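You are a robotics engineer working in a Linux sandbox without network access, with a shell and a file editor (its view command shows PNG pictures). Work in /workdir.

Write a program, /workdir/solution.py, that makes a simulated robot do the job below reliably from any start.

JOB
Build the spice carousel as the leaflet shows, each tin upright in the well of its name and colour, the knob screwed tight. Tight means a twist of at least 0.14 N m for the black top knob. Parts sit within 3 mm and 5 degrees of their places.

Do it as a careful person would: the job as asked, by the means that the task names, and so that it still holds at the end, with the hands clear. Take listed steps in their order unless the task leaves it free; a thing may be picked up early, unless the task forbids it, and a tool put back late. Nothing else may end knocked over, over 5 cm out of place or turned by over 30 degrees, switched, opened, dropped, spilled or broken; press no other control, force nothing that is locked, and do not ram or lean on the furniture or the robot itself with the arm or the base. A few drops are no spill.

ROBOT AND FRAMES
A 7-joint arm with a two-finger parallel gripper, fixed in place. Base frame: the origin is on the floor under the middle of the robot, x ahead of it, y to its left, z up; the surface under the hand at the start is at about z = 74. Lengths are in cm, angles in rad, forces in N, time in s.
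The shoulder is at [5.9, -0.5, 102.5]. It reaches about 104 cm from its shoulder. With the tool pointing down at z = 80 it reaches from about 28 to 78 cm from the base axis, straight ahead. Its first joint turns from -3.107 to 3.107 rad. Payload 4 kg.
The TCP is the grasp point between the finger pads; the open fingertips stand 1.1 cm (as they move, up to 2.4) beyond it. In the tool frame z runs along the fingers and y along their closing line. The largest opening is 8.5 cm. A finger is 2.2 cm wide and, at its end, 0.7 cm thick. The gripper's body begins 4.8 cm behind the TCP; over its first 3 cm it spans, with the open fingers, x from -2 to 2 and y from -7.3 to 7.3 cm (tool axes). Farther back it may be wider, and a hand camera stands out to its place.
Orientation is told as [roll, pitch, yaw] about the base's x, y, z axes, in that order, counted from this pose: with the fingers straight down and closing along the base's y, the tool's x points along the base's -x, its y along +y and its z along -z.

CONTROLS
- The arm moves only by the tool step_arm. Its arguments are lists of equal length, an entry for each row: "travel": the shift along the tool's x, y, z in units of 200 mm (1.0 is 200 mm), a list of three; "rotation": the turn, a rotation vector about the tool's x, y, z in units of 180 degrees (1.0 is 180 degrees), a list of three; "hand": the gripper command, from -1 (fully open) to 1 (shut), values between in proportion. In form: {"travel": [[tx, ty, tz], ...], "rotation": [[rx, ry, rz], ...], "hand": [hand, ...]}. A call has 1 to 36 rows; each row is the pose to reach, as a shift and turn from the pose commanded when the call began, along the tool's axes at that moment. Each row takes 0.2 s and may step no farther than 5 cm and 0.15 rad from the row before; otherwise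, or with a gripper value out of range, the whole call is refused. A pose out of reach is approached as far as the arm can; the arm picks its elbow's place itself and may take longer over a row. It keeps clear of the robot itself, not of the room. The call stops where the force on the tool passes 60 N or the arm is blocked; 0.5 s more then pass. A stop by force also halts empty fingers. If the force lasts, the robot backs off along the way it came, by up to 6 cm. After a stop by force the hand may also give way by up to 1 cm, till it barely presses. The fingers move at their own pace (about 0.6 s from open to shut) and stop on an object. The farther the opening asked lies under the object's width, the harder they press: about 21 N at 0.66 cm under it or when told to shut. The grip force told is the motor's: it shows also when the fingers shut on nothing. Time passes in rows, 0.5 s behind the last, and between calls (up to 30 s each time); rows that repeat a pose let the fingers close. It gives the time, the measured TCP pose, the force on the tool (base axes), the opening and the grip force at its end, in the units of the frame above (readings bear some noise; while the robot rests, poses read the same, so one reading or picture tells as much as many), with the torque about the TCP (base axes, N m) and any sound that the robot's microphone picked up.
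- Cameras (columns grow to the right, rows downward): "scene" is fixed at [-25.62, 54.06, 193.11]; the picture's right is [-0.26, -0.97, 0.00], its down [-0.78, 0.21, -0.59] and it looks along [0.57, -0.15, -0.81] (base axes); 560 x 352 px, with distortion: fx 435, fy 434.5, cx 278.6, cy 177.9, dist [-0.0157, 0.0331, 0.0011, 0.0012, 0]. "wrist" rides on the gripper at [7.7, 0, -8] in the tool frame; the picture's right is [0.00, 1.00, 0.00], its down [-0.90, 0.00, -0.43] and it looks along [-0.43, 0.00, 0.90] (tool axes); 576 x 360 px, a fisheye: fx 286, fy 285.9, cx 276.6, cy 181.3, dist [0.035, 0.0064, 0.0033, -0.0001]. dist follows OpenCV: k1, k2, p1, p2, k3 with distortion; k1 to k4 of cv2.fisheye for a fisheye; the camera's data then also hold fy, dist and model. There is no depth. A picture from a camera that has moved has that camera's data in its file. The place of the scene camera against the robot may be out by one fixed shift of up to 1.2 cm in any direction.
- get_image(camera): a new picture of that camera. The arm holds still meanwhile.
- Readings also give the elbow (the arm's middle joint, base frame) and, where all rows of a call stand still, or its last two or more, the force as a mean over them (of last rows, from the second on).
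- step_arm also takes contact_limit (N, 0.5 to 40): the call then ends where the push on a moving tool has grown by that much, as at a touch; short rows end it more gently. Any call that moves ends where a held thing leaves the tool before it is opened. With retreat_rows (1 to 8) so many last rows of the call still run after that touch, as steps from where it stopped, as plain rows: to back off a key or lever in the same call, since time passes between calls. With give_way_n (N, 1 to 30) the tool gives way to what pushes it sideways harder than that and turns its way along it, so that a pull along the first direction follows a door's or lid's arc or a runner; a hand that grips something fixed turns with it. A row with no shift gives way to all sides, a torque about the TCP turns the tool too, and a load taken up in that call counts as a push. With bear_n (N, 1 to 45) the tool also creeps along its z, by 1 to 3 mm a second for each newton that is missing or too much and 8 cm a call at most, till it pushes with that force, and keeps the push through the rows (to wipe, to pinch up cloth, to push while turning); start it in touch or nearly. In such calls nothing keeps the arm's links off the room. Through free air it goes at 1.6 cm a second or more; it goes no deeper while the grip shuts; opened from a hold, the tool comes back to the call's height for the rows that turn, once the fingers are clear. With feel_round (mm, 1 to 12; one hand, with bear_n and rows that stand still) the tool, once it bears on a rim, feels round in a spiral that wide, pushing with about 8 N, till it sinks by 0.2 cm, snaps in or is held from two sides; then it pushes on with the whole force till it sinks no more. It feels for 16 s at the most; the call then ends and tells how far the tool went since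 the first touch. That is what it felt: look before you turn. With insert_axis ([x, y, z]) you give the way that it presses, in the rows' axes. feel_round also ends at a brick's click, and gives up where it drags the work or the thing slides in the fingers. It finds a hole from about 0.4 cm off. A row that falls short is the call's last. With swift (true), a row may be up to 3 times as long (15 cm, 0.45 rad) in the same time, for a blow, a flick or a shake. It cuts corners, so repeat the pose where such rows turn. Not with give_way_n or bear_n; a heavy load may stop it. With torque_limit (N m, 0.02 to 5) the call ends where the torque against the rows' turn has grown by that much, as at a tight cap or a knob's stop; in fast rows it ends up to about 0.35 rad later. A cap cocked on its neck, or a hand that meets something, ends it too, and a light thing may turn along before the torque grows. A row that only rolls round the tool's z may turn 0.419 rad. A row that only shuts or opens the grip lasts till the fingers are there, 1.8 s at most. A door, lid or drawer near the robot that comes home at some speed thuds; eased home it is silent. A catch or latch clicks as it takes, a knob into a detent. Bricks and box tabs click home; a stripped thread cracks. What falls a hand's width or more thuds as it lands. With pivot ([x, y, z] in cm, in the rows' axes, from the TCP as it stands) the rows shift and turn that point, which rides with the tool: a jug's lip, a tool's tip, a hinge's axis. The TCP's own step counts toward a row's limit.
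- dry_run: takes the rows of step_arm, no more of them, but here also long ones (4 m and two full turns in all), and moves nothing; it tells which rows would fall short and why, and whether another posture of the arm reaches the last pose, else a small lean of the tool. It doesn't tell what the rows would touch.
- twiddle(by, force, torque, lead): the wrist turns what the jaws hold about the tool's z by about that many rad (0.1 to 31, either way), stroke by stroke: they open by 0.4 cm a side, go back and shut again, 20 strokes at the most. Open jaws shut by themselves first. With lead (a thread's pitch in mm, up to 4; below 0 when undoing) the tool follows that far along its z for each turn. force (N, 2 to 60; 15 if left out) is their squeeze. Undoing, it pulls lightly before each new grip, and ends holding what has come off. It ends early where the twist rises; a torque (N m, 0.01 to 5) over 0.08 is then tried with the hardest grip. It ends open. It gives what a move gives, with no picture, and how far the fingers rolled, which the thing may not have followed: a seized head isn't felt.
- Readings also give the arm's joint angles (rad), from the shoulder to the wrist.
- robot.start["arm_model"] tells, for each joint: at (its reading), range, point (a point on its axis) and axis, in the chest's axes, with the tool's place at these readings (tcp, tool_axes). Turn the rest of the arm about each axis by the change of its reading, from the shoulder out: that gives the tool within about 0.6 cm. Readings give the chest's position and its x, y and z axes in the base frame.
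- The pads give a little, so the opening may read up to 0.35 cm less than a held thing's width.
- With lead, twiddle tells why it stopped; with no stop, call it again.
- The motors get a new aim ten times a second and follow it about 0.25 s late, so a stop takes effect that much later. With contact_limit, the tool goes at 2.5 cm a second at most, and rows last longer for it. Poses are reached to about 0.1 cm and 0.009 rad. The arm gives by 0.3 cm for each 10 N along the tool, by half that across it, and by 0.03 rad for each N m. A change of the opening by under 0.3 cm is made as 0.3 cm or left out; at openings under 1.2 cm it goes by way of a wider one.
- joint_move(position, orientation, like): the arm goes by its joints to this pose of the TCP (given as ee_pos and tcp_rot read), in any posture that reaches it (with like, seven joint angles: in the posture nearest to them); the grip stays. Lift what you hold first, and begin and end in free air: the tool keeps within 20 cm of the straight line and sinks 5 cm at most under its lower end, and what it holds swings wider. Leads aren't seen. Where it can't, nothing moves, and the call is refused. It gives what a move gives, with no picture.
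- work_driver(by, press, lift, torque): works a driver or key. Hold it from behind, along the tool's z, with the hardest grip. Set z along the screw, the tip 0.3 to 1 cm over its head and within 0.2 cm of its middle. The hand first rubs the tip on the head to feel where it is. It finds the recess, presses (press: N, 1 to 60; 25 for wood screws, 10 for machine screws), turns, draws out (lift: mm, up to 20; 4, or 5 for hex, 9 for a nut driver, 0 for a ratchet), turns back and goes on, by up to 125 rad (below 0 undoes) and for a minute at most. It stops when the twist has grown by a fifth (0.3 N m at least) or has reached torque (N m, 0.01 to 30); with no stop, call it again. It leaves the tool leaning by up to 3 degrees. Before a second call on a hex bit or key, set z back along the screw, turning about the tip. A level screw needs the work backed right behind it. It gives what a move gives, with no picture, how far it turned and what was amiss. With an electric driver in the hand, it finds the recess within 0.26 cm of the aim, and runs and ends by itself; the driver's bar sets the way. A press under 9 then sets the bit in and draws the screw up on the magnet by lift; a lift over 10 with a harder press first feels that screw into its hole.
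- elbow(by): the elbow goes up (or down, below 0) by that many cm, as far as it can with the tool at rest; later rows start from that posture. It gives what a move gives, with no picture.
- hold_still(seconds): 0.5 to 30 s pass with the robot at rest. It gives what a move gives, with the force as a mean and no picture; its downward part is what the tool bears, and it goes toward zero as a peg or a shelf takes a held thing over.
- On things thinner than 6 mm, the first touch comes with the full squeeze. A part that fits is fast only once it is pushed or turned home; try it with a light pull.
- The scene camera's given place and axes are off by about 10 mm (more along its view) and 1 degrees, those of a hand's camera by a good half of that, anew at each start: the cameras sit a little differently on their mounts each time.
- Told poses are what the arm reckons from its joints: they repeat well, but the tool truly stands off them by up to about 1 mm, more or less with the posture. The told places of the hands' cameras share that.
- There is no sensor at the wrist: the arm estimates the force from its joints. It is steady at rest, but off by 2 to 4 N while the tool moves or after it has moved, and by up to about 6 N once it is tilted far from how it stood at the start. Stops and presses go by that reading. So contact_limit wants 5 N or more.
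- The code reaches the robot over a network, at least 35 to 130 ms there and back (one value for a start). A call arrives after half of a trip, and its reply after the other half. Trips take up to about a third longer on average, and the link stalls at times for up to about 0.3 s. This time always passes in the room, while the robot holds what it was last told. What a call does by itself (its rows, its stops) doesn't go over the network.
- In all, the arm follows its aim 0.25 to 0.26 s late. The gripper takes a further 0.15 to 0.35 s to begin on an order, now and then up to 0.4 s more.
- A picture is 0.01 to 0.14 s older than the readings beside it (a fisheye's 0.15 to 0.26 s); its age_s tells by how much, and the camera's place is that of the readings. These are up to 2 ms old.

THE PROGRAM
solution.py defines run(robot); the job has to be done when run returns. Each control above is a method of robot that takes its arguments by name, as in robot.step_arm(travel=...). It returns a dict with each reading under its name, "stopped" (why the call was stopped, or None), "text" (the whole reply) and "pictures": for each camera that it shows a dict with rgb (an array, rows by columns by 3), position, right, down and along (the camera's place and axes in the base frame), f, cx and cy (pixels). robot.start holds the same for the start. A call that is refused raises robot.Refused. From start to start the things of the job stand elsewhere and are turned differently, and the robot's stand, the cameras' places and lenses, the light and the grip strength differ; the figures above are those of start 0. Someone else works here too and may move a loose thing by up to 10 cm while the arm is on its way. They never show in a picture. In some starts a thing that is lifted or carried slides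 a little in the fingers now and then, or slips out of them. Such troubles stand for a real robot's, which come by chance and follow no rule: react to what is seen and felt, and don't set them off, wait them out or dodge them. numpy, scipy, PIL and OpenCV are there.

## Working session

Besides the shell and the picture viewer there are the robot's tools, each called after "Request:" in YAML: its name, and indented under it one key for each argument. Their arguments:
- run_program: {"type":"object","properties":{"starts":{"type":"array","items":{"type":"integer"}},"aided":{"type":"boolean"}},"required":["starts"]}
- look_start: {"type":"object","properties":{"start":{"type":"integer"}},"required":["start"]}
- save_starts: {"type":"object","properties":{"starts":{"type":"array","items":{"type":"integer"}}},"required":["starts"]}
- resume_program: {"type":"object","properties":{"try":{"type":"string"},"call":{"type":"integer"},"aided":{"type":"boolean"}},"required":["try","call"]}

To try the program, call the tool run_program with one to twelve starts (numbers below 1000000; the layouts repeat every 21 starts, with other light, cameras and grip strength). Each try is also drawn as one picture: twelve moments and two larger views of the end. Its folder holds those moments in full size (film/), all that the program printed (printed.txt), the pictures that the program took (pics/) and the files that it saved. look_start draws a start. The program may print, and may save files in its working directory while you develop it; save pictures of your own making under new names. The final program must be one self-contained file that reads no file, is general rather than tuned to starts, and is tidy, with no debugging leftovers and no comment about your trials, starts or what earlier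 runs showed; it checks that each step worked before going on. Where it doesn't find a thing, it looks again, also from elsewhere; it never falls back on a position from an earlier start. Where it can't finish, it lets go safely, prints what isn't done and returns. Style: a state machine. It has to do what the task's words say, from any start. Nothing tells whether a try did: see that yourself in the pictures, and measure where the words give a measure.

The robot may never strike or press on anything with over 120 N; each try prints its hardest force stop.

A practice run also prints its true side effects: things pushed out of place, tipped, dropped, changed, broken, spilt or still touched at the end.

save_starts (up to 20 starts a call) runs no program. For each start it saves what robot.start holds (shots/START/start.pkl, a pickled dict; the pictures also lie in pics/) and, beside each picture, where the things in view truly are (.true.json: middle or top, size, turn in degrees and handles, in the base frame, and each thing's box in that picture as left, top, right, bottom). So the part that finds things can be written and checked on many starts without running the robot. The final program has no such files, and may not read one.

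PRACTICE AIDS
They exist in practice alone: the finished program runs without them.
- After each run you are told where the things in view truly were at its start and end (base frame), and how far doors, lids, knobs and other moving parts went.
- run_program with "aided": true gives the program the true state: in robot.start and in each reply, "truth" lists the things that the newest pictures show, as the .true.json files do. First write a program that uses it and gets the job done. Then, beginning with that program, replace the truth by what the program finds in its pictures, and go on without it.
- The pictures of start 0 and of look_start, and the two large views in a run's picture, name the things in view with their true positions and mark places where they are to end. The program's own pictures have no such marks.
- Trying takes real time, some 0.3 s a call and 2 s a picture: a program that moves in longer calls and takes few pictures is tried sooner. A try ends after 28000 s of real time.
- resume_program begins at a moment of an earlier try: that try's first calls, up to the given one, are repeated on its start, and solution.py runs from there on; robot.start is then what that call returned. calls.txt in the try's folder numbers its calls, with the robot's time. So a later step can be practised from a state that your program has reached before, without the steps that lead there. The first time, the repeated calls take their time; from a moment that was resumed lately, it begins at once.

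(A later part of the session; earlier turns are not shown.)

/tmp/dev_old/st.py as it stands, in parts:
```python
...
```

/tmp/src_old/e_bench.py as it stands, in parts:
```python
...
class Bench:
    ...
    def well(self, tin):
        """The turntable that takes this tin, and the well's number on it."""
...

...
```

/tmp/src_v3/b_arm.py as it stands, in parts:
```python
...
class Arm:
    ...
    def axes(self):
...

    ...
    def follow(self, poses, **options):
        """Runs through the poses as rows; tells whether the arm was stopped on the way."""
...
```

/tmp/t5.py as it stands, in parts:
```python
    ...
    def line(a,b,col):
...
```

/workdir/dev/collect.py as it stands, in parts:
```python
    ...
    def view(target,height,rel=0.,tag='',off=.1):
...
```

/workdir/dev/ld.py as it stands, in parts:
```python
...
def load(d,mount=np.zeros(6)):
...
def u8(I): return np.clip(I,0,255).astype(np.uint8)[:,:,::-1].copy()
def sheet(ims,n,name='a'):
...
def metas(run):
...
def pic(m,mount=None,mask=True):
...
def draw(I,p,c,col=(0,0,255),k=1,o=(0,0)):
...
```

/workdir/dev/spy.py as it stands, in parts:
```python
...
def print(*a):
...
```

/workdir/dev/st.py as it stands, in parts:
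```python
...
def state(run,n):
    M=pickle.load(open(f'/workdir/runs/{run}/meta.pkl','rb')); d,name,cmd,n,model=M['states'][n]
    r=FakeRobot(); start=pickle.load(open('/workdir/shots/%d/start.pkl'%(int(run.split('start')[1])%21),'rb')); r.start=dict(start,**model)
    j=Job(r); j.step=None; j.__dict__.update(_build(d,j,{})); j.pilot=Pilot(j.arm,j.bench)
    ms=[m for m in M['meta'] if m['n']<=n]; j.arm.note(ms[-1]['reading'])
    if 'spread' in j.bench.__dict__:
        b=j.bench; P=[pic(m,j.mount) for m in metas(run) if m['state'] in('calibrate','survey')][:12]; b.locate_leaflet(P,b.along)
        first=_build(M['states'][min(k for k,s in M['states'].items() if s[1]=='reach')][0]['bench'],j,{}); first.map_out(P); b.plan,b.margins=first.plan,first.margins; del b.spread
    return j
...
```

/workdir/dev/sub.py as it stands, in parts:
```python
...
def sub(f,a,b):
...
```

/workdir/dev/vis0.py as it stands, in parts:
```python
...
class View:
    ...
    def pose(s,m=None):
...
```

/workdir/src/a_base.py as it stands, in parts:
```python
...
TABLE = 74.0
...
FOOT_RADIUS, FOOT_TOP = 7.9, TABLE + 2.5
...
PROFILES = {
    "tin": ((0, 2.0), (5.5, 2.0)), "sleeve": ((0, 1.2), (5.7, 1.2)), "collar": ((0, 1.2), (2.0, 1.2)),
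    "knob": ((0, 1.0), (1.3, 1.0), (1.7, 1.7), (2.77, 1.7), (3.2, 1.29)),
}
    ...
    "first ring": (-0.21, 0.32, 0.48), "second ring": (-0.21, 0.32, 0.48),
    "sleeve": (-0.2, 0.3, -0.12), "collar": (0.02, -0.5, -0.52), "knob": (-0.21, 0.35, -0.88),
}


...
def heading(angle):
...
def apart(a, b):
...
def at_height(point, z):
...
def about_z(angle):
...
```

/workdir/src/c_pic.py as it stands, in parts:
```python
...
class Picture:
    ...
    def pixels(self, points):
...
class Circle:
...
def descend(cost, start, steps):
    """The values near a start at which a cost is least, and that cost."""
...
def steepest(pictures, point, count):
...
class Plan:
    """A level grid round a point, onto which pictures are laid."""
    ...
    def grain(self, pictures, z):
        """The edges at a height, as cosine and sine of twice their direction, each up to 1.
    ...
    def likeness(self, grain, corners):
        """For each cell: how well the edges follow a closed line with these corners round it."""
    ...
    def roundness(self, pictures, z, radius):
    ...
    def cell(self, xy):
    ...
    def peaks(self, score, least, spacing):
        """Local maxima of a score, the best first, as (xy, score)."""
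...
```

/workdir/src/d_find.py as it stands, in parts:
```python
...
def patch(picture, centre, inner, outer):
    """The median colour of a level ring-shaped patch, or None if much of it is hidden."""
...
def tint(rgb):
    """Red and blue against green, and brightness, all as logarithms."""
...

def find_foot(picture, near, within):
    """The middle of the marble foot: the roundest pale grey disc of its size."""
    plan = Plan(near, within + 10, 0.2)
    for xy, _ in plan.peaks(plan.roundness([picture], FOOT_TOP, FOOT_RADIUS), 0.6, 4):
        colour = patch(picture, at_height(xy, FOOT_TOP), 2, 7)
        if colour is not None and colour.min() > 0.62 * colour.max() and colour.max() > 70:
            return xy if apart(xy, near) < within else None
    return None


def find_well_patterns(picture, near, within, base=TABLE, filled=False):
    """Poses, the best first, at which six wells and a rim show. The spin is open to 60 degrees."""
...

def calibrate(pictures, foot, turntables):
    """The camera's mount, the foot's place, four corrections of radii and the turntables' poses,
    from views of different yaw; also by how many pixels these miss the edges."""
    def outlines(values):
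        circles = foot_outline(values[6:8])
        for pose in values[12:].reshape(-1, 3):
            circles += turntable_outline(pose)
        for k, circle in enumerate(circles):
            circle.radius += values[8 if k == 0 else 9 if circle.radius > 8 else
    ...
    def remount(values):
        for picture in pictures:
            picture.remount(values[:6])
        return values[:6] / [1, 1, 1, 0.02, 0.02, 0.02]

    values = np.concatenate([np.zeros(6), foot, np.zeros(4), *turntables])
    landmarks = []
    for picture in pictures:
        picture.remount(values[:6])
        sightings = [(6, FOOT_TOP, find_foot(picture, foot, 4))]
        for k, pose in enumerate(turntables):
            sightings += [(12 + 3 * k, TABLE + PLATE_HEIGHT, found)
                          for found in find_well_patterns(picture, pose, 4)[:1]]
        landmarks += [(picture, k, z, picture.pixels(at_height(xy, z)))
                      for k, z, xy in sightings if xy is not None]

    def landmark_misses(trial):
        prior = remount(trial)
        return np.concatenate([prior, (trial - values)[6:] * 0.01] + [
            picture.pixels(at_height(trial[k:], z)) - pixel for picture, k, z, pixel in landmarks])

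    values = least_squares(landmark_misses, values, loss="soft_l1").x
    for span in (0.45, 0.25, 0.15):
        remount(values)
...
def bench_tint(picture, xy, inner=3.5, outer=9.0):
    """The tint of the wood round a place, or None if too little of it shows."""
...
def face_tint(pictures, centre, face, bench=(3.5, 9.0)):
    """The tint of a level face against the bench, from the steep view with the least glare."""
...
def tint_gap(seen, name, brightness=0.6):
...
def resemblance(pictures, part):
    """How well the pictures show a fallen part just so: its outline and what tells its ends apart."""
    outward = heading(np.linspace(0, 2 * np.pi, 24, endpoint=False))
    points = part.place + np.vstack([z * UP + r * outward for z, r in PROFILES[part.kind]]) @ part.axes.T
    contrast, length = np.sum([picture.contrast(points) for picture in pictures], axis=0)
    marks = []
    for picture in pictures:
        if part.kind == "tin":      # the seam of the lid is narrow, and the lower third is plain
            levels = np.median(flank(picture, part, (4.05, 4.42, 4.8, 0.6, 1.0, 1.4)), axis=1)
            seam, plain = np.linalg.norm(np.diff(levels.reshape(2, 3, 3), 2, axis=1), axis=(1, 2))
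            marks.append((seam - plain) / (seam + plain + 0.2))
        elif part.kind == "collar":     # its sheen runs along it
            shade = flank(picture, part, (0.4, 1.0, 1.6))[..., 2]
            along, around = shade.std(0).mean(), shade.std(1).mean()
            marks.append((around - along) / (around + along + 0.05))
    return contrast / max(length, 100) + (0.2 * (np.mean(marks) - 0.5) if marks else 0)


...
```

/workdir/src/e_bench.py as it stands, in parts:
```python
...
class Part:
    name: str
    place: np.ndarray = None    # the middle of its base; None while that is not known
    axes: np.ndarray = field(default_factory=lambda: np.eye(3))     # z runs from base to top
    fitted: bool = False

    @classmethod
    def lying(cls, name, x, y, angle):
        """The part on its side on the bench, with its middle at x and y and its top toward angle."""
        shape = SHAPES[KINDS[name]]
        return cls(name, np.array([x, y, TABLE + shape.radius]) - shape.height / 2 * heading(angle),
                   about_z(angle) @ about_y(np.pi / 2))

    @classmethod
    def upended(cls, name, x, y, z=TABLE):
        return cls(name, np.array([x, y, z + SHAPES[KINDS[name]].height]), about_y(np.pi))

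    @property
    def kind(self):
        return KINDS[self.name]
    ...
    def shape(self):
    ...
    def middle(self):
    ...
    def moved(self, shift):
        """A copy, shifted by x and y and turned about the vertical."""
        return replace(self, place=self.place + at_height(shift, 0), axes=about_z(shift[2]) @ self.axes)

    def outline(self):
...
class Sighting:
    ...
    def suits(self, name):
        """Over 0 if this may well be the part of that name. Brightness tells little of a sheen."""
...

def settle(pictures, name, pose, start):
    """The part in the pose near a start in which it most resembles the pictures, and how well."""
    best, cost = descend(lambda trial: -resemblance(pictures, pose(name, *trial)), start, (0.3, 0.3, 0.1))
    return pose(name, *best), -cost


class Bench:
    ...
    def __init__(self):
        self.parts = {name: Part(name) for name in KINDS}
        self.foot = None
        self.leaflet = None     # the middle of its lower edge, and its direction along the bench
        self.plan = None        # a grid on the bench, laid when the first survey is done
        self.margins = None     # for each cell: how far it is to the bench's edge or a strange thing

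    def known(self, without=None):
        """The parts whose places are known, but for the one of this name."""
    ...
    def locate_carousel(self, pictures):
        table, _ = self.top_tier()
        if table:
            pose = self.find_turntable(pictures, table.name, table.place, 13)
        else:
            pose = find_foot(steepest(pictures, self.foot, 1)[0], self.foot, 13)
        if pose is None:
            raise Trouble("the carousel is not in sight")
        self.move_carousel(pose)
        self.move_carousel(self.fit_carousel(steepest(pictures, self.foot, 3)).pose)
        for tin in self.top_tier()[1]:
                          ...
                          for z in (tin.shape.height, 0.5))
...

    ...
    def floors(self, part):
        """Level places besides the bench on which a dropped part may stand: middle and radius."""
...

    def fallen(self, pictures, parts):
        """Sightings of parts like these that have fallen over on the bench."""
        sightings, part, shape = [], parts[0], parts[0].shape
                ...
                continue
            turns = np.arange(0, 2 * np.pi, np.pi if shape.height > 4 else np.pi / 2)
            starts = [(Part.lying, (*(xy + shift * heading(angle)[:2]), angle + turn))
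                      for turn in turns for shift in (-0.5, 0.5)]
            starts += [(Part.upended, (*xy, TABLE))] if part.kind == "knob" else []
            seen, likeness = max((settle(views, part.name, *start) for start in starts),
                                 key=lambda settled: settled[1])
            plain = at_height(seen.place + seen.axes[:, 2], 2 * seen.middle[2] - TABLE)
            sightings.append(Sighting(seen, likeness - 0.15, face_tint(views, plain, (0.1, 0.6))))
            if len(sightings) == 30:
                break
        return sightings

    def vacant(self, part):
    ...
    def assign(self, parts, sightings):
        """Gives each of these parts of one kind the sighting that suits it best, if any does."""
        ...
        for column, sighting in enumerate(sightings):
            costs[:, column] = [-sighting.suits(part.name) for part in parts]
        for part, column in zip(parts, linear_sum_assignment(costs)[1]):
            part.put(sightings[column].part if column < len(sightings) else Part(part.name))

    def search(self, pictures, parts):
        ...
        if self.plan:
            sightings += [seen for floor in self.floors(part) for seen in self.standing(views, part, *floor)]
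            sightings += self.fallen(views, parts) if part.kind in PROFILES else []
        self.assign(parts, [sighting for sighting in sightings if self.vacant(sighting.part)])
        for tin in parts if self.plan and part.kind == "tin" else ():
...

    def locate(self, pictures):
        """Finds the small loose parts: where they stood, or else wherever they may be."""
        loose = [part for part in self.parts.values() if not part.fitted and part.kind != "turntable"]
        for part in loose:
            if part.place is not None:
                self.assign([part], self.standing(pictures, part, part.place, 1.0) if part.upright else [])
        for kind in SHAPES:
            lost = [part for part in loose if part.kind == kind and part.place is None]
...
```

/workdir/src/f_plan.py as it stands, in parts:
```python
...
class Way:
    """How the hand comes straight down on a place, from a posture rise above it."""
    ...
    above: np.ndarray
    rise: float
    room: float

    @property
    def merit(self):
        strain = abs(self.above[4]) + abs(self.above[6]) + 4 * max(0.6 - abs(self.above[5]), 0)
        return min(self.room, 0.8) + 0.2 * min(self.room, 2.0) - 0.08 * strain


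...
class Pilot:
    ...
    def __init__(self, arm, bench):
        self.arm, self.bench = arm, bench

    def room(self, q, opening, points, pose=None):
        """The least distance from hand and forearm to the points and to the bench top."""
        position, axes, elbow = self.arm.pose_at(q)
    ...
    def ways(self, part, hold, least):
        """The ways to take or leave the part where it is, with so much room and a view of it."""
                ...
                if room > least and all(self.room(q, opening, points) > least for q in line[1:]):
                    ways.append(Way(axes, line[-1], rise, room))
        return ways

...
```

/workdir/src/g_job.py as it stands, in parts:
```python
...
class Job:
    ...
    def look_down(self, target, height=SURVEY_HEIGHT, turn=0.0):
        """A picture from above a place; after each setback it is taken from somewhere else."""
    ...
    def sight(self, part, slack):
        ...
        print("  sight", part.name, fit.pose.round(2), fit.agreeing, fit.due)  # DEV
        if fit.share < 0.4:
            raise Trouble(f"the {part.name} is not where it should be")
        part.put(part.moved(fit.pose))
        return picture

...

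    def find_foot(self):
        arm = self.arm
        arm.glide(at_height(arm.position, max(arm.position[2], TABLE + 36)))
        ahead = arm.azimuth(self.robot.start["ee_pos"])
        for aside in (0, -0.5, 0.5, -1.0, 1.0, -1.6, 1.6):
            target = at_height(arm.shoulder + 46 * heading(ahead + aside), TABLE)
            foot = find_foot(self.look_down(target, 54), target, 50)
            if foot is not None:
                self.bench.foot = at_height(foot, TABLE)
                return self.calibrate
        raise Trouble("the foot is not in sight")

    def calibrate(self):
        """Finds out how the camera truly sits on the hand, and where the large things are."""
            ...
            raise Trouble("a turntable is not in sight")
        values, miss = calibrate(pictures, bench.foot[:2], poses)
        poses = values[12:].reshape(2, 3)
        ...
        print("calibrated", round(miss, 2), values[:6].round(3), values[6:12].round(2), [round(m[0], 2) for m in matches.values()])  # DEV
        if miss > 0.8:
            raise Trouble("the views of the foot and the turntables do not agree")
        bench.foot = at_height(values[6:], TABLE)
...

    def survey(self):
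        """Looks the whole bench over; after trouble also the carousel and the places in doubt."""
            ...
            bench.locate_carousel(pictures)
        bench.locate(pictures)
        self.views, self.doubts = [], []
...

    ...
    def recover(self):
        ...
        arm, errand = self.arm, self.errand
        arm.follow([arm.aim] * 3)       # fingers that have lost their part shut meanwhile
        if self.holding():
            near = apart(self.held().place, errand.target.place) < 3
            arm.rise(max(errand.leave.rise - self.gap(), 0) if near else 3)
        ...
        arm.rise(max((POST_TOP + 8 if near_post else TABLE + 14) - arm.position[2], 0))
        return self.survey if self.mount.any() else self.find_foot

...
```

View /workdir/v/a.png

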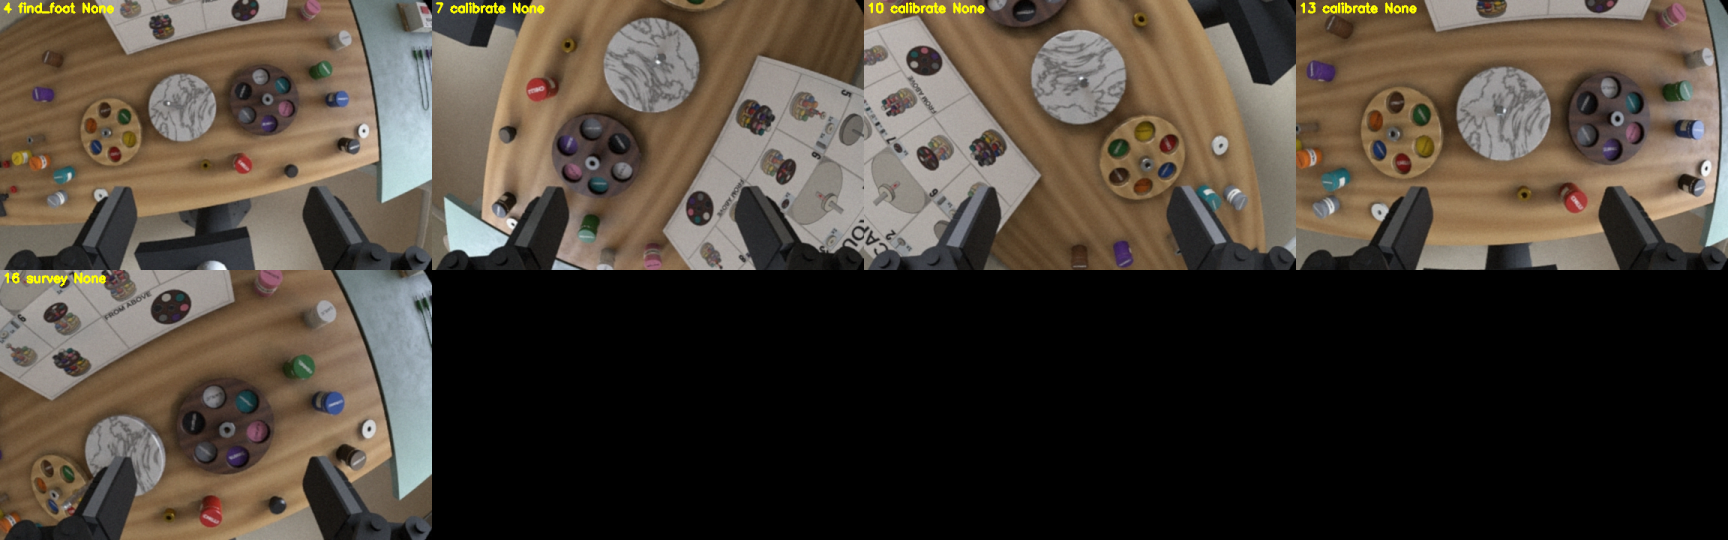

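```bash
cd /workdir && python3 - <<'E'
exec(open('/workdir/dev/st.py').read())
run='028_start117'
ms=metas(run); j=state(run,4); print(j.bench.foot)
P=[pic(m,np.zeros(6)) for m in ms if m['state']=='calibrate']
for p in P: print(find_foot(p,j.bench.foot,4), find_well_patterns(p,j.bench.foot,40)[:2])
poses=find_well_patterns(P[-1],j.bench.foot,40)[:2]
import scipy.optimize as so
def ls(*a,**k):
    r=so.least_squares(*a,**k); print(r.x[:12],r.cost,r.nfev,r.status); return r
least_squares=ls
v,miss=calibrate(P,j.bench.foot[:2],poses)
ims=[]
for p in P:
    c=p.pixels(np.array([54.3,-2.8,76.5])).astype(int); I=cv2.copyMakeBorder(u8(p.rgb),80,80,80,80,cv2.BORDER_CONSTANT)
    J=cv2.resize(I[c[1]:c[1]+160,c[0]:c[0]+160],None,fx=3,fy=3,interpolation=cv2.INTER_CUBIC)
    draw(J,p,Circle(at_height(v[6:8],FOOT_TOP),FOOT_RADIUS+v[8],0),k=3,o=c-80); ims.append(J)
sheet(ims,3)
E
```

```text
[53.8  -3.96 74.  ]
None [array([ 52.9 , -23.01,   0.98])]
None [array([51.55, 18.69,  0.03])]
None [array([52.3 , 16.89,  0.03]), array([ 51.85, -24.66,   1.01])]
[-0.54 -0.05  0.08 -0.   -0.01 -0.   53.8  -3.96  0.   -0.    0.   -0.  ] 0.3372866879223704 13 2
[-0.55  0.14  1.63  0.01 -0.01  0.   53.97 -3.85 -0.44  0.01  0.06  0.03] 307.4668446706992 12 0
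[-0.49  0.1   1.77  0.01 -0.01 -0.   53.97 -3.81 -0.52 -0.    0.05  0.05] 180.74746812306518 12 0
[-0.48  0.05  1.78  0.01 -0.01 -0.01 53.95 -3.77 -0.54 -0.01  0.06  0.02] 142.1086150391845 7 2
```

View /workdir/v/a.png

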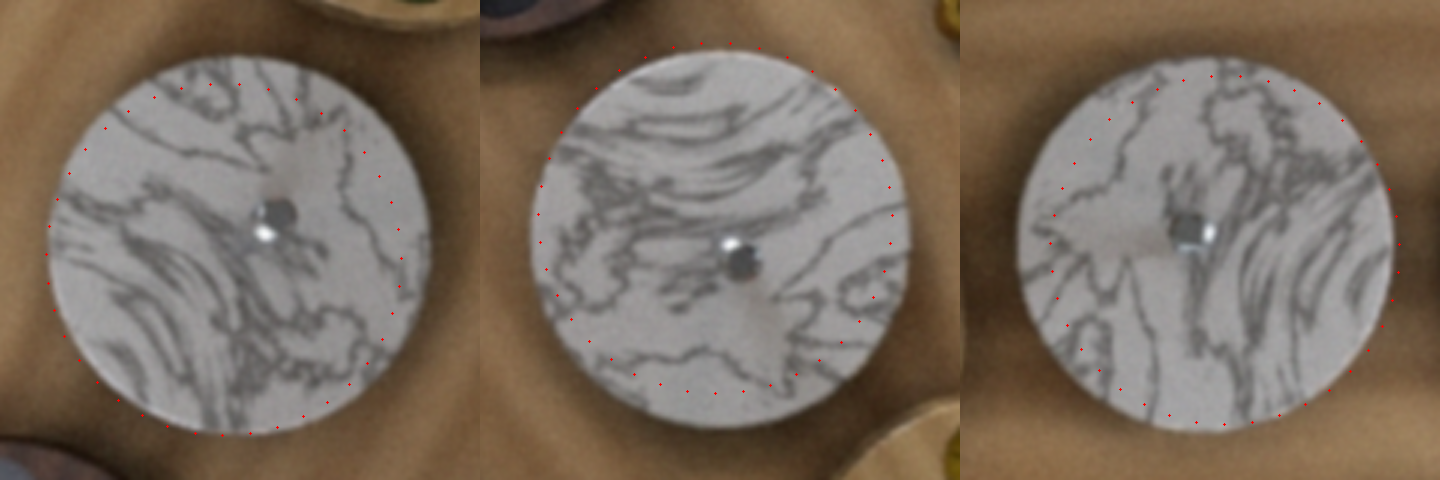

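```bash
cd /workdir && cat > /tmp/t10.py <<'E'
exec(open('/workdir/dev/st.py').read())
for run in [r for r in sorted(os.listdir('runs')) if r[:3] in('027','028')]:
    ms=metas(run); p=pic(ms[0],np.zeros(6)); near=at_height(p.place,TABLE)
    plan=Plan(near,60,0.2); g=plan.grain([p],FOOT_TOP); c=heading(np.linspace(0,2*np.pi,72,endpoint=False))[:,:2]
    sc=np.array([plan.likeness(g,c*FOOT_RADIUS*s) for s in (0.94,0.97,1,1.03,1.06,1.09)])
    print(run,end=' ')
    for xy,s in plan.peaks(sc.max(0),0.5,4)[:3]:
        col=patch(p,at_height(xy,FOOT_TOP),2,7); w=bench_tint(p,xy,9,16)
        print('|',sc[:,plan.cell(xy)[0],plan.cell(xy)[1]].round(1),None if col is None or w is None else (tint(col)-w).round(2),end=' ')
    print()
E
python3 /tmp/t10.py
```

```text
027_start105 | [0.4 0.3 0.3 0.5 0.8 0.9] [-0.04  0.02  0.02] | [0.1 0.5 0.8 0.9 0.8 0.6] [-0.2   0.3   0.34] | [0.2 0.3 0.4 0.6 0.8 0.8] [-0.01  0.19 -0.52] 
027_start106 | [0.4 0.3 0.3 0.4 0.8 0.9] [-0.04 -0.    0.05] | [0.2 0.6 0.8 0.9 0.7 0.4] [-0.19  0.31  0.37] | [0.3 0.3 0.4 0.5 0.8 0.8] [-0.04  0.25 -0.46] 
027_start107 | [0.3 0.7 0.9 0.9 0.7 0.4] [-0.21  0.32  0.4 ] | [0.3 0.3 0.3 0.5 0.8 0.9] [-0.03  0.03  0.04] | [0.3 0.4 0.5 0.6 0.7 0.8] [ 0.    0.2  -0.45] 
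027_start108 | [0.3 0.3 0.3 0.3 0.6 0.9] [-0.03 -0.    0.05] | [0.2 0.3 0.4 0.5 0.7 0.9] [-0.08  0.25 -0.36] | [0.  0.3 0.6 0.7 0.6 0.4] [-0.2   0.28  0.37] 
027_start109 | [0.4 0.8 0.9 0.9 0.8 0.5] [-0.21  0.3   0.43] | [0.3 0.3 0.3 0.6 0.9 0.9] [-0.01 -0.    0.06] | [0.3 0.3 0.5 0.7 0.9 0.8] [-0.04  0.22 -0.46] 
027_start110 | [0.3 0.3 0.3 0.7 0.9 0.8] [-0.02 -0.02  0.06] | [0.5 0.8 0.9 0.7 0.4 0.3] [-0.19  0.28  0.31] | [0.3 0.4 0.5 0.7 0.8 0.7] [-0.09  0.25 -0.35] 
027_start111 | [0.3 0.6 0.8 0.9 0.8 0.5] [-0.2   0.31  0.42] | [0.3 0.3 0.3 0.5 0.8 0.8] [-0.02 -0.    0.04] | [0.4 0.3 0.3 0.4 0.7 0.8] [ 0.01  0.19 -0.46] 
027_start112 | [0.4 0.7 0.8 0.8 0.6 0.4] [-0.22  0.32  0.39] | [0.3 0.3 0.4 0.6 0.7 0.8] [ 0.02  0.23 -0.56] | [0.6 0.6 0.5 0.3 0.2 0.1] [-0.21  0.31  0.54] 
027_start113 | [0.3 0.3 0.3 0.5 0.8 0.9] [-0.05 -0.01  0.04] | [0.3 0.7 0.9 0.9 0.6 0.2] [-0.21  0.29  0.44] | [0.3 0.3 0.3 0.5 0.8 0.8] [-0.01  0.2  -0.49] 
027_start114 | [0.1 0.4 0.7 0.9 0.8 0.6] [-0.21  0.32  0.45] | [0.3 0.3 0.3 0.3 0.5 0.8] [-0.06  0.03  0.05] | [0.4 0.3 0.3 0.5 0.7 0.8] [-0.01  0.21 -0.52] 
027_start115 | [0.1 0.3 0.7 0.9 0.8 0.6] [-0.21  0.3   0.37] | [0.3 0.3 0.3 0.2 0.5 0.8] [-0.04  0.    0.08] | [0.3 0.3 0.3 0.4 0.6 0.8] [-0.02  0.19 -0.5 ] 
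027_start116 | [0.3 0.3 0.4 0.6 0.8 0.9] [ 0.03  0.2  -0.57] | [0.4 0.6 0.8 0.8 0.7 0.4] [-0.21  0.32  0.37] | [0.2 0.3 0.5 0.5 0.5 0.4] [-0.11  0.18 -0.66] 
028_start110 | [0.4 0.3 0.3 0.7 0.9 0.8] [-0.04 -0.    0.07] | [0.5 0.8 0.9 0.7 0.4 0.3] [-0.19  0.28  0.3 ] | [0.4 0.5 0.6 0.6 0.6 0.8] [-0.07  0.22 -0.36] 
028_start111 | [0.3 0.6 0.8 0.9 0.8 0.5] [-0.2   0.31  0.42] | [0.3 0.3 0.3 0.5 0.8 0.8] [-0.02 -0.    0.04] | [0.4 0.3 0.3 0.4 0.7 0.8] [ 0.01  0.19 -0.46] 
028_start117 | [-0.   0.2  0.6  0.9  0.9  0.7] [-0.2   0.3   0.39] | [0.3 0.3 0.3 0.3 0.5 0.8] [-0.03  0.02  0.  ] | [0.2 0.3 0.3 0.3 0.4 0.6] [-0.02  0.24 -0.42] 
028_start118 | [0.  0.3 0.7 0.9 0.8 0.6] [-0.21  0.32  0.37] | [0.3 0.4 0.4 0.4 0.6 0.8] [ 0.01  0.23 -0.53] | [0.3 0.3 0.3 0.3 0.5 0.7] [-0.03  0.02 -0.01] 
028_start119 | [0.2 0.5 0.8 0.9 0.7 0.5] [-0.21  0.33  0.38] | [0.3 0.3 0.3 0.6 0.8 0.8] [ 0.02  0.2  -0.55] | [0.2 0.2 0.3 0.3 0.4 0.6] [-0.01 -0.01  0.03] 
028_start120 | [0.3 0.7 0.9 0.8 0.6 0.3] [-0.19  0.31  0.37] | [0.3 0.4 0.4 0.6 0.8 0.9] [ 0.01  0.23 -0.52] | [0.3 0.4 0.4 0.5 0.8 0.8] [-0.02 -0.01  0.06] 
028_start121 | [0.2 0.3 0.4 0.6 0.7 0.8] [ 0.01  0.2  -0.61] | [0.1 0.4 0.7 0.8 0.7 0.5] [-0.22  0.35  0.37] | [0.5 0.6 0.5 0.4 0.3 0.2] [-0.28  0.36  0.45] 
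028_start122 | [0.4 0.3 0.3 0.6 0.9 0.9] [-0.07 -0.01  0.04] | [0.5 0.8 0.9 0.8 0.7 0.4] [-0.19  0.27  0.42] | [0.5 0.5 0.5 0.4 0.5 0.6] [-0.06  0.24 -0.33] 
028_start123 | [-0.   0.3  0.7  0.9  0.8  0.6] [-0.2   0.3   0.34] | [0.3 0.3 0.3 0.3 0.6 0.8] [-0.05  0.    0.06] 
028_start124 | [0.1 0.5 0.8 0.9 0.8 0.5] [-0.2   0.33  0.38] | [0.2 0.2 0.2 0.3 0.5 0.8] [ 0.01 -0.03 -0.06] | [0.2 0.3 0.3 0.4 0.6 0.7] [ 0.01  0.19 -0.56] 
028_start125 | [0.1 0.3 0.6 0.8 0.8 0.7] [-0.19  0.33  0.34] | [0.3 0.3 0.3 0.5 0.7 0.8] [ 0.03  0.21 -0.52] 
028_start132 | [0.3 0.7 0.9 0.9 0.7 0.3] [-0.21  0.33  0.44] | [0.3 0.4 0.3 0.5 0.8 0.9] [-0.04 -0.    0.11] | [0.3 0.3 0.4 0.6 0.8 0.8] [ 0.02  0.19 -0.48] 
```

```bash
cd /workdir && cp -r src /tmp/src_v4 && python3 - <<'E'
exec(open('/workdir/dev/sub.py').read())
sub('a_base.py','''"sleeve": (-0.2, 0.3, -0.12), "collar": (0.02, -0.5, -0.52), "knob": (-0.21, 0.35, -0.88),
''','''"sleeve": (-0.2, 0.3, -0.12), "collar": (0.02, -0.5, -0.52), "knob": (-0.21, 0.35, -0.88),
    "foot": (-0.2, 0.31, 0.38),
''')
sub('d_find.py','''def find_foot(picture, near, within):
    """The middle of the marble foot: the roundest pale grey disc of its size."""
    plan = Plan(near, within + 10, 0.2)
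    for xy, _ in plan.peaks(plan.roundness([picture], FOOT_TOP, FOOT_RADIUS), 0.6, 4):
        colour = patch(picture, at_height(xy, FOOT_TOP), 2, 7)
        if colour is not None and colour.min() > 0.62 * colour.max() and colour.max() > 70:
            return xy if apart(xy, near) < within else None
    return None
''','''def find_feet(picture, near, within):
    """Discs with the size and the colour of the marble foot, the best first: (xy, roundness)."""
    plan = Plan(near, within + 10, 0.2)
    discs = plan.peaks(plan.roundness([picture], FOOT_TOP, FOOT_RADIUS), 0.62, 4)
    return [(xy, roundness) for xy, roundness in discs if apart(xy, near) < within and tint_gap(
        face_tint([picture], at_height(xy, FOOT_TOP), (2, 7), (9, 16)), "foot") < 0.25]
''')
sub('d_find.py','''def calibrate(pictures, foot, turntables):''','''def calibrate(pictures, mount, foot, turntables):''')
sub('d_find.py','''        return values[:6] / [1, 1, 1, 0.02, 0.02, 0.02]

    values = np.concatenate([np.zeros(6), foot,''','''        return (values[:6] - mount) / [1, 1, 1, 0.02, 0.02, 0.02]

    values = np.concatenate([mount, foot,''')
sub('d_find.py','''        picture.remount(values[:6])
        sightings = [(6, FOOT_TOP, find_foot(picture, foot, 4))]
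''','''        sightings = [(6, FOOT_TOP, xy) for xy, _ in find_feet(picture, foot, 4)[:1]]
''')
sub('d_find.py','''        landmarks += [(picture, k, z, picture.pixels(at_height(xy, z)))
                      for k, z, xy in sightings if xy is not None]
''','''        landmarks += [(picture, k, z, picture.pixels(at_height(xy, z))) for k, z, xy in sightings]
''')
sub('e_bench.py','''            pose = find_foot(steepest(pictures, self.foot, 1)[0], self.foot, 13)
''','''            pose = next((xy for picture in steepest(pictures, self.foot, 3)
                         for xy, _ in find_feet(picture, self.foot, 13)), None)
''')
sub('g_job.py','''    def find_foot(self):
        arm = self.arm
''','''    def find_foot(self):
        """Finds the foot, and by its size roughly how far the camera sits off along its view."""
        arm = self.arm
''')
sub('g_job.py','''            foot = find_foot(self.look_down(target, 54), target, 50)
            if foot is not None:
                self.bench.foot = at_height(foot, TABLE)
''','''            picture, found = self.look_down(target, 54), []
            for mount in np.outer(np.arange(-3, 4), np.eye(6)[2]):
                picture.remount(mount)
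                found += [(*foot, mount) for foot in find_feet(picture, target, 50)]
            if found:
                foot, _, self.mount = max(found, key=lambda trial: trial[1])
                self.bench.foot = at_height(foot, TABLE)
''')
sub('g_job.py','calibrate(pictures, bench.foot[:2], poses)','calibrate(pictures, self.mount, bench.foot[:2], poses)')
sub('g_job.py','''        if miss > 0.8:
''','''        if miss > 0.8 or np.abs(values[8:12]).max() > 0.2:
''')
sub('g_job.py','return self.survey if self.mount.any() else self.find_foot','return self.find_foot if self.bench.leaflet is None else self.survey')

# attitude of dropped parts
sub('e_bench.py','''    @classmethod
    def lying(cls''','''    @classmethod
    def standing(cls, name, x, y, z=TABLE):
        return cls(name, np.array([x, y, z]))

    @classmethod
    def lying(cls''')
E
cat dev/sub.py; grep -n "Part(part.name, at_height\|Part(part.name, place" src/*.py
```

```text
import re
def sub(f,a,b):
    s=open('/workdir/src/'+f).read(); assert s.count(a)==1,(f,a,s.count(a)); open('/workdir/src/'+f,'w').write(s.replace(a,b))
src/e_bench.py:266:        return [Sighting(Part(part.name, at_height(xy, floor[2])), roundness,
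src/e_bench.py:277:                    or not self.vacant(Part(part.name, at_height(xy, TABLE)))):
src/f_plan.py:161:        return [Part(part.name, place) for place in places[:12]]
```

```bash
cd /workdir && python3 - <<'E'
exec(open('/workdir/dev/sub.py').read())
sub('e_bench.py','''    @classmethod
    def standing(cls, name, x, y, z=TABLE):
        return cls(name, np.array([x, y, z]))

''','')
sub('e_bench.py','''        """A copy, shifted by x and y and turned about the vertical."""
        return replace(self, place=self.place + at_height(shift, 0), axes=about_z(shift[2]) @ self.axes)
''','''        """A copy, shifted by x and y and turned about the vertical through its middle."""
        turn = about_z(shift[2])
        place = self.middle + at_height(shift, 0) + turn @ (self.place - self.middle)
        return replace(self, place=place, axes=turn @ self.axes)
''')
sub('e_bench.py','''def settle(pictures, name, pose, start):
    """The part in the pose near a start in which it most resembles the pictures, and how well."""
    best, cost = descend(lambda trial: -resemblance(pictures, pose(name, *trial)), start, (0.3, 0.3, 0.1))
    return pose(name, *best), -cost
''','''def settle(pictures, part):
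    """The part, moved a little so that it most resembles the pictures, and how well it does."""
    shift, cost = descend(lambda trial: -resemblance(pictures, part.moved(trial)),
                          np.zeros(3), (0.3, 0.3, 0.1))
    return part.moved(shift), -cost
''')
sub('e_bench.py','''        self.margins = None     # for each cell: how far it is to the bench's edge or a strange thing
''','''        self.margins = None     # for each cell: how far it is to the bench's edge or a strange thing
        self.refuted = []       # parts in poses that a close look did not bear out
''')
sub('e_bench.py','''    def fallen(self, pictures, parts):
''','''    def refutations(self, part):
        """How often such a part was looked at in vain in about this pose."""
        return sum(old.kind == part.kind and np.linalg.norm(old.middle - part.middle) < 1.5
                   and old.axes[:, 2] @ part.axes[:, 2] > 0.8 for old in self.refuted)

    def attitude(self, pictures, part, xy, angle):
        """The likeliest way in which a part rests at a place on the bench, and its resemblance."""
        turns = np.arange(0, 2 * np.pi, np.pi if part.shape.height > 4 else np.pi / 4)
        trials = [Part.lying(part.name, *(xy + shift * heading(angle)[:2]), angle + turn)
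                  for turn in turns for shift in (-0.5, 0.5)]
        trials += [Part(part.name, at_height(xy, TABLE))]
        trials += [Part.upended(part.name, *xy)] if part.kind == "knob" else []
        return max((settle(pictures, trial) for trial in trials),
                   key=lambda settled: settled[1] - 0.1 * self.refutations(settled[0]))

    def fallen(self, pictures, parts):
''')
sub('e_bench.py','''            turns = np.arange(0, 2 * np.pi, np.pi if shape.height > 4 else np.pi / 2)
            starts = [(Part.lying, (*(xy + shift * heading(angle)[:2]), angle + turn))
                      for turn in turns for shift in (-0.5, 0.5)]
            starts += [(Part.upended, (*xy, TABLE))] if part.kind == "knob" else []
            seen, likeness = max((settle(views, part.name, *start) for start in starts),
                                 key=lambda settled: settled[1])
            plain = at_height(seen.place + seen.axes[:, 2], 2 * seen.middle[2] - TABLE)
            sightings.append(Sighting(seen, likeness - 0.15, face_tint(views, plain, (0.1, 0.6))))
            if len(sightings) == 30:
                break
        return sightings
''','''            seen, likeness = self.attitude(views, part, xy, angle)
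            plain = at_height(seen.place + seen.axes[:, 2], 2 * seen.middle[2] - TABLE)
            sightings.append(Sighting(seen, likeness - 0.15, face_tint(views, plain, (0.1, 0.6))))
            if len(sightings) == 30:
                break
        return [sighting for sighting in sightings if not sighting.part.upright]
''')
sub('e_bench.py','''            costs[:, column] = [-sighting.suits(part.name) for part in parts]
''','''            trust = 0.5 ** self.refutations(sighting.part)
            costs[:, column] = [-trust * sighting.suits(part.name) for part in parts]
''')
sub('e_bench.py','''            sightings += [seen for floor in self.floors(part) for seen in self.standing(views, part, *floor)]
            sightings += self.fallen(views, parts) if part.kind in PROFILES else []
''','''            fallen = self.fallen(views, parts) if part.kind in PROFILES else []
            sightings = fallen + [seen for seen in sightings if all(
                apart(seen.part.middle, other.part.middle) > 0.6 for other in fallen)]
            sightings += [seen for floor in self.floors(part) for seen in self.standing(views, part, *floor)]
''')
sub('e_bench.py','''    def locate(self, pictures):
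        """Finds the small loose parts: where they stood, or else wherever they may be."""
        loose = [part for part in self.parts.values() if not part.fitted and part.kind != "turntable"]
        for part in loose:
            if part.place is not None:
                self.assign([part], self.standing(pictures, part, part.place, 1.0) if part.upright else [])
''','''    def locate(self, pictures, doubts):
        """Finds the small loose parts: where they stood, or else wherever they may be."""
        loose = [part for part in self.parts.values() if not part.fitted and part.kind != "turntable"]
        for part in loose:
            if part.place is not None:
                troubled = part.lowest < TABLE + 0.3 and any(apart(part.place, at) < 2 for at in doubts)
                stays = part.upright and not troubled
                self.assign([part], self.standing(pictures, part, part.place, 1.0) if stays else [])
''')
sub('g_job.py','bench.locate(pictures)','bench.locate(pictures, self.doubts)')
sub('g_job.py','''        if fit.share < 0.4:
''','''        if fit.share < 0.4:
            self.bench.refuted.append(copy(part))
''')
sub('d_find.py','"""How well the pictures show a fallen part just so:','"""How well the pictures show a part just so:')

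# another side after a mishap
sub('f_plan.py','''    rise: float
    room: float

''','''    rise: float
    room: float
    mishaps: int        # how often there was trouble with the hand about like this

''')
sub('f_plan.py','''        return min(self.room, 0.8) + 0.2 * min(self.room, 2.0) - 0.08 * strain
''','''        return min(self.room, 0.8) + 0.2 * min(self.room, 2.0) - 0.08 * strain - 0.3 * self.mishaps
''')
sub('f_plan.py','''        self.arm, self.bench = arm, bench

''','''        self.arm, self.bench = arm, bench
        self.mishaps = []       # poses of the hand in which there was trouble

''')
sub('f_plan.py','''                    ways.append(Way(axes, line[-1], rise, room))
''','''                    mishaps = sum(apart(position, at) < 3 and axes[:, 0] @ turned[:, 0] > 0.7
                                  for at, turned in self.mishaps)
                    ways.append(Way(axes, line[-1], rise, room, mishaps))
''')
sub('g_job.py','''        arm.follow([arm.aim] * 3)       # fingers that have lost their part shut meanwhile
''','''        arm.follow([arm.aim] * 3)       # fingers that have lost their part shut meanwhile
        self.pilot.mishaps.append(arm.aim)
''')
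sub('../dev/st.py','''    if 'spread' in''','''    j.bench.__dict__.setdefault('refuted',[])
    if 'spread' in''')
E
cat dev/spy.py | head -70; cat /tmp/t1.py
```

```text
# ======== development hooks ========
import pickle as _pk, time as _tm, base64 as _b64, zlib as _zl, traceback as _tb
_LOG=open('log.txt','w'); _print=print
def print(*a):
    _print(*a,file=_LOG); _LOG.flush()
    if str(a[0]).startswith(('Not done','Done','CRASH','Trouble')): _print(*a)
np.set_printoptions(precision=2,suppress=True,linewidth=170)
class _Spy:
    def __init__(s,r,n=0): s.r=r; s.start=r.start; s.Refused=r.Refused; s.n=n; s.meta=[]; s.job=None; s.state=''; s.truths=[]
    def __getattr__(s,name):
        f=getattr(s.r,name)
        def call(**k):
            t=_tm.time()
            try: o=f(**k)
            except s.r.Refused as e:
                print('   #%d REFUSED'%s.n,name,str(e)[:200]); raise
            s.n+=1
            if 'truth' in o: s.truths.append((s.n,o['truth']))
            if name=='get_image':
                j=s.job; e=j.errand
                s.meta.append(dict(n=s.n,state=s.state,part=e and e.part.name,hold=e and (e.hold.base.copy(),e.hold.axes.copy()),place=e and e.part.place,axes=e and e.part.axes,reading={a:b for a,b in j.arm.reading.items() if a not in('pictures','truth','arm_model')},mount=j.mount,foot=j.bench.foot,parts={p.name:(p.place,p.axes,p.fitted) for p in j.bench.parts.values()},cam={a:b for a,b in o['pictures'][k['camera']].items() if a!='rgb'}))
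                print('   #%d picture'%s.n)
            else:
                opt={a:b for a,b in k.items() if a not in('travel','rotation','hand','position','orientation','like','insert_axis')}
                if opt or o['stopped'] or name!='step_arm':
                    txt=' | '.join(l for l in o['text'].split('\n') if not l.startswith(('clock','ee_pos','tcp_rot','force:','moment:','finger_','joint angles','elbow','chest','truth','joints allow')))
                    print('   #%d'%s.n,name,opt or '','t%.0f'%o['clock'],np.array(o['ee_pos']),'F',np.round(o['force'],1),'gap',o['finger_gap'],txt.replace('the force on the tool changed by as much as was asked; the commanded pose now lies on the row\'s line, as far along as the tool got','TOUCH')[:420])
            return o
        return call
def _dump(j,state):
    d={k:v for k,v in j.__dict__.items() if k not in('robot','arm','pilot','views','step')}
    return _pk.dumps((_plain(d),state.__name__,j.arm.command,j.robot.n))
def _plain(v):
    if type(v).__name__ in('Part','Bench','Hold','Errand','Way','Plan'): return ('@',type(v).__name__,_plain(v.__dict__),id(v))
    if isinstance(v,Counter): return v
    if isinstance(v,dict): return {k:_plain(x) for k,x in v.items() if k!='views'}
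    if isinstance(v,list): return [_plain(x) for x in v]
    if callable(v): return ('@','state',v.__name__)
    return v
def _build(v,j,memo):
    if isinstance(v,Counter): return v
    if isinstance(v,tuple) and len(v)>=3 and isinstance(v[0],str) and v[0]=='@':
        if v[1]=='Delaunay': return None
        if v[1]=='state': return getattr(j,v[2])
        if v[3] in memo: return memo[v[3]]
        o=Bench() if v[1]=='Bench' else object.__new__(globals()[v[1]]); o.__dict__.update(_build(v[2],j,memo))
        memo[v[3]]=o
        return o
    if isinstance(v,dict): return {k:_build(x,j,memo) for k,x in v.items()}
    if isinstance(v,list): return [_build(x,j,memo) for x in v]
    return v
_RESUME=None
_keep={}
_HOOK=None
def run(robot):
    spy=_Spy(robot); t0=_tm.time(); states={}
    if _RESUME:
        d,name,cmd,n,model=_pk.loads(_zl.decompress(_b64.b64decode(_RESUME)))
        spy.start=dict(spy.start); spy.start.update(model); spy.n=n
    j=Job(spy); spy.job=j; first=j.find_foot
    if _RESUME:
        j.__dict__.update(_build(d,j,{})); j.pilot=Pilot(j.arm,j.bench); j.arm.command=cmd; first=getattr(j,name); j.views=[]
        spy.n-=1; j.arm.note(spy.hold_still(seconds=.5))
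    model={k:spy.start[k] for k in('arm_model','chest position')}
    def step(state):
        spy.state=state.__name__; e=j.errand
        print('== %s after #%d'%(state.__name__,spy.n),(e.part.name,round(np.degrees(np.arctan2(e.hold.axes[0,2],-e.hold.axes[2,2]))),'' if e.target.fitted else 'ferry') if e and state.__name__!='choose' else '','%.0fs'%(_tm.time()-t0))
        st=_pk.loads(_dump(j,state)); b=st[0]['bench'][2]
exec(open('/workdir/dev/ld.py').read())
import sys
for run in sys.argv[1:]:
    ms=metas(run); 
    cal=[m for m in ms if m['state']=='calibrate'][:3]; sur=[m for m in ms if m['state']=='survey'][:9]
    f=[m for m in ms if m['state']=='find_foot'][-1]
    class R:
        start=pickle.load(open('/workdir/shots/%d/start.pkl'%(int(run.split('start')[1])%21),'rb'))
        class Refused(Exception): pass
    j=Job(R); j.bench.foot=cal[0]['foot']
    q=[pic(m,np.zeros(6)) for m in cal]
    j.look_down=lambda *a,**k:q.pop(0)
    t=time.time(); j.calibrate(); print('cal %.1fs'%(time.time()-t))
    q+=[pic(m,j.mount) for m in sur]
    t=time.time()
    try: j.survey()
    except Trouble as e: print(e)
    print('survey %.1fs'%(time.time()-t))
    nxt=[m for m in ms if m['n']>sur[-1]['n']]
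    if nxt:
        old=nxt[0]['parts']
        print({n:round(apart(p.place,old[n][0]),2) for n,p in j.bench.parts.items() if p.place is not None and old[n][0] is not None})
    pickle.dump(j.bench,open(f'/tmp/B_{run}.pkl','wb'))
```

```bash
cd /workdir && python3 - <<'E'
exec(open('/workdir/dev/sub.py').read())
sub('e_bench.py','''    def attitude(self, pictures, part, xy, angle):
''','''    def attitude(self, pictures, part, xy, angle, standing):
''')
sub('e_bench.py','''        trials += [Part(part.name, at_height(xy, TABLE))]
''','''        trials += [seen.part for seen in standing if apart(seen.part.place, xy) < 3]
''')
sub('e_bench.py','''    def fallen(self, pictures, parts):
        """Sightings of parts like these that have fallen over on the bench."""
''','''    def fallen(self, pictures, parts, standing):
        """Sightings of parts like these that have fallen over, where no standing one fits better."""
''')
sub('e_bench.py','self.attitude(views, part, xy, angle)','self.attitude(views, part, xy, angle, standing)')
sub('e_bench.py','self.fallen(views, parts) if','self.fallen(views, parts, sightings) if')
sub('e_bench.py','''apart(seen.part.middle, other.part.middle) > 0.6 for''','''apart(seen.part.middle, other.part.middle) > 1.5 for''')
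E
cat > /tmp/t11.py <<'E'
# all later surveys of these runs, offline
exec(open('/workdir/dev/st.py').read())
for run in sys.argv[1:]:
    M=pickle.load(open(f'/workdir/runs/{run}/meta.pkl','rb')); S=sorted(M['states'].items()); ms=metas(run)
    for (k,s),(k2,s2) in zip(S,S[1:]):
        if s[1]!='survey' or k<20: continue
        j=state(run,k); q=[pic(m) for m in ms if k<m['n']<=k2 and m['state']=='survey']; j.look_down=lambda *a,**kw:q.pop(0)
        old={p.name:copy(p) for p in state(run,k2).bench.parts.values()}; t=time.time(); _p=print; print=lambda *a:None
        try: j.survey(); e=''
        except Trouble as x: e=x
        print=_p
        ch=[(p.name,p.place,p.axes[:,2],'was',old[p.name].place,old[p.name].axes[:,2]) for p in j.bench.parts.values() if (p.place is None)!=(old[p.name].place is None) or p.place is not None and (np.linalg.norm(p.middle-old[p.name].middle)>.4 or p.axes[:,2]@old[p.name].axes[:,2]<.98)]
        print(run,k,'%.0fs'%(time.time()-t),e,ch)
E
python3 /tmp/t11.py $(ls runs | grep ^028) > /tmp/o1.txt 2>&1 &
python3 /tmp/t11.py $(ls runs | grep -E '^02[67]') > /tmp/o2.txt 2>&1; wait; cat /tmp/o1.txt /tmp/o2.txt | cut -c1-400
```

```text
028_start110 124 11s  []
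028_start111 382 7s  []
028_start117 67 1s  []
028_start118 194 7s  []
028_start118 511 12s  [('collar', array([17.17, 33.99, 75.2 ]), array([-0.43,  0.9 ,  0.  ]), 'was', array([16.79, 34.75, 74.  ]), array([0., 0., 1.]))]
028_start118 558 13s  [('collar', array([17.18, 33.97, 75.2 ]), array([-0.38,  0.92,  0.  ]), 'was', array([16.79, 35.  , 74.  ]), array([0., 0., 1.]))]
028_start118 609 15s  [('collar', array([17.17, 33.95, 75.2 ]), array([-0.4 ,  0.92,  0.  ]), 'was', array([16.74, 34.85, 74.  ]), array([0., 0., 1.]))]
028_start118 656 13s  [('collar', array([17.25, 33.95, 75.2 ]), array([-0.42,  0.91,  0.  ]), 'was', array([16.74, 34.85, 74.  ]), array([0., 0., 1.]))]
028_start118 703 13s  [('collar', array([16.36, 35.83, 75.2 ]), array([ 0.39, -0.92,  0.  ]), 'was', array([16.74, 34.98, 74.  ]), array([0., 0., 1.]))]
028_start118 750 15s  [('collar', array([16.39, 35.76, 75.2 ]), array([ 0.41, -0.91,  0.  ]), 'was', array([16.74, 34.85, 74.  ]), array([0., 0., 1.]))]
028_start120 80 1s  []
028_start120 546 13s  []
028_start121 257 8s  []
028_start122 143 10s  []
028_start122 411 9s  []
028_start132 171 6s  []
028_start132 368 10s  []
Traceback (most recent call last):
  File "/tmp/t11.py", line 7, in <module>
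    j=state(run,k); q=[pic(m) for m in ms if k<m['n']<=k2 and m['state']=='survey']; j.look_down=lambda *a,**kw:q.pop(0)
  File "<string>", line 9, in state
IndexError: list index out of range
```

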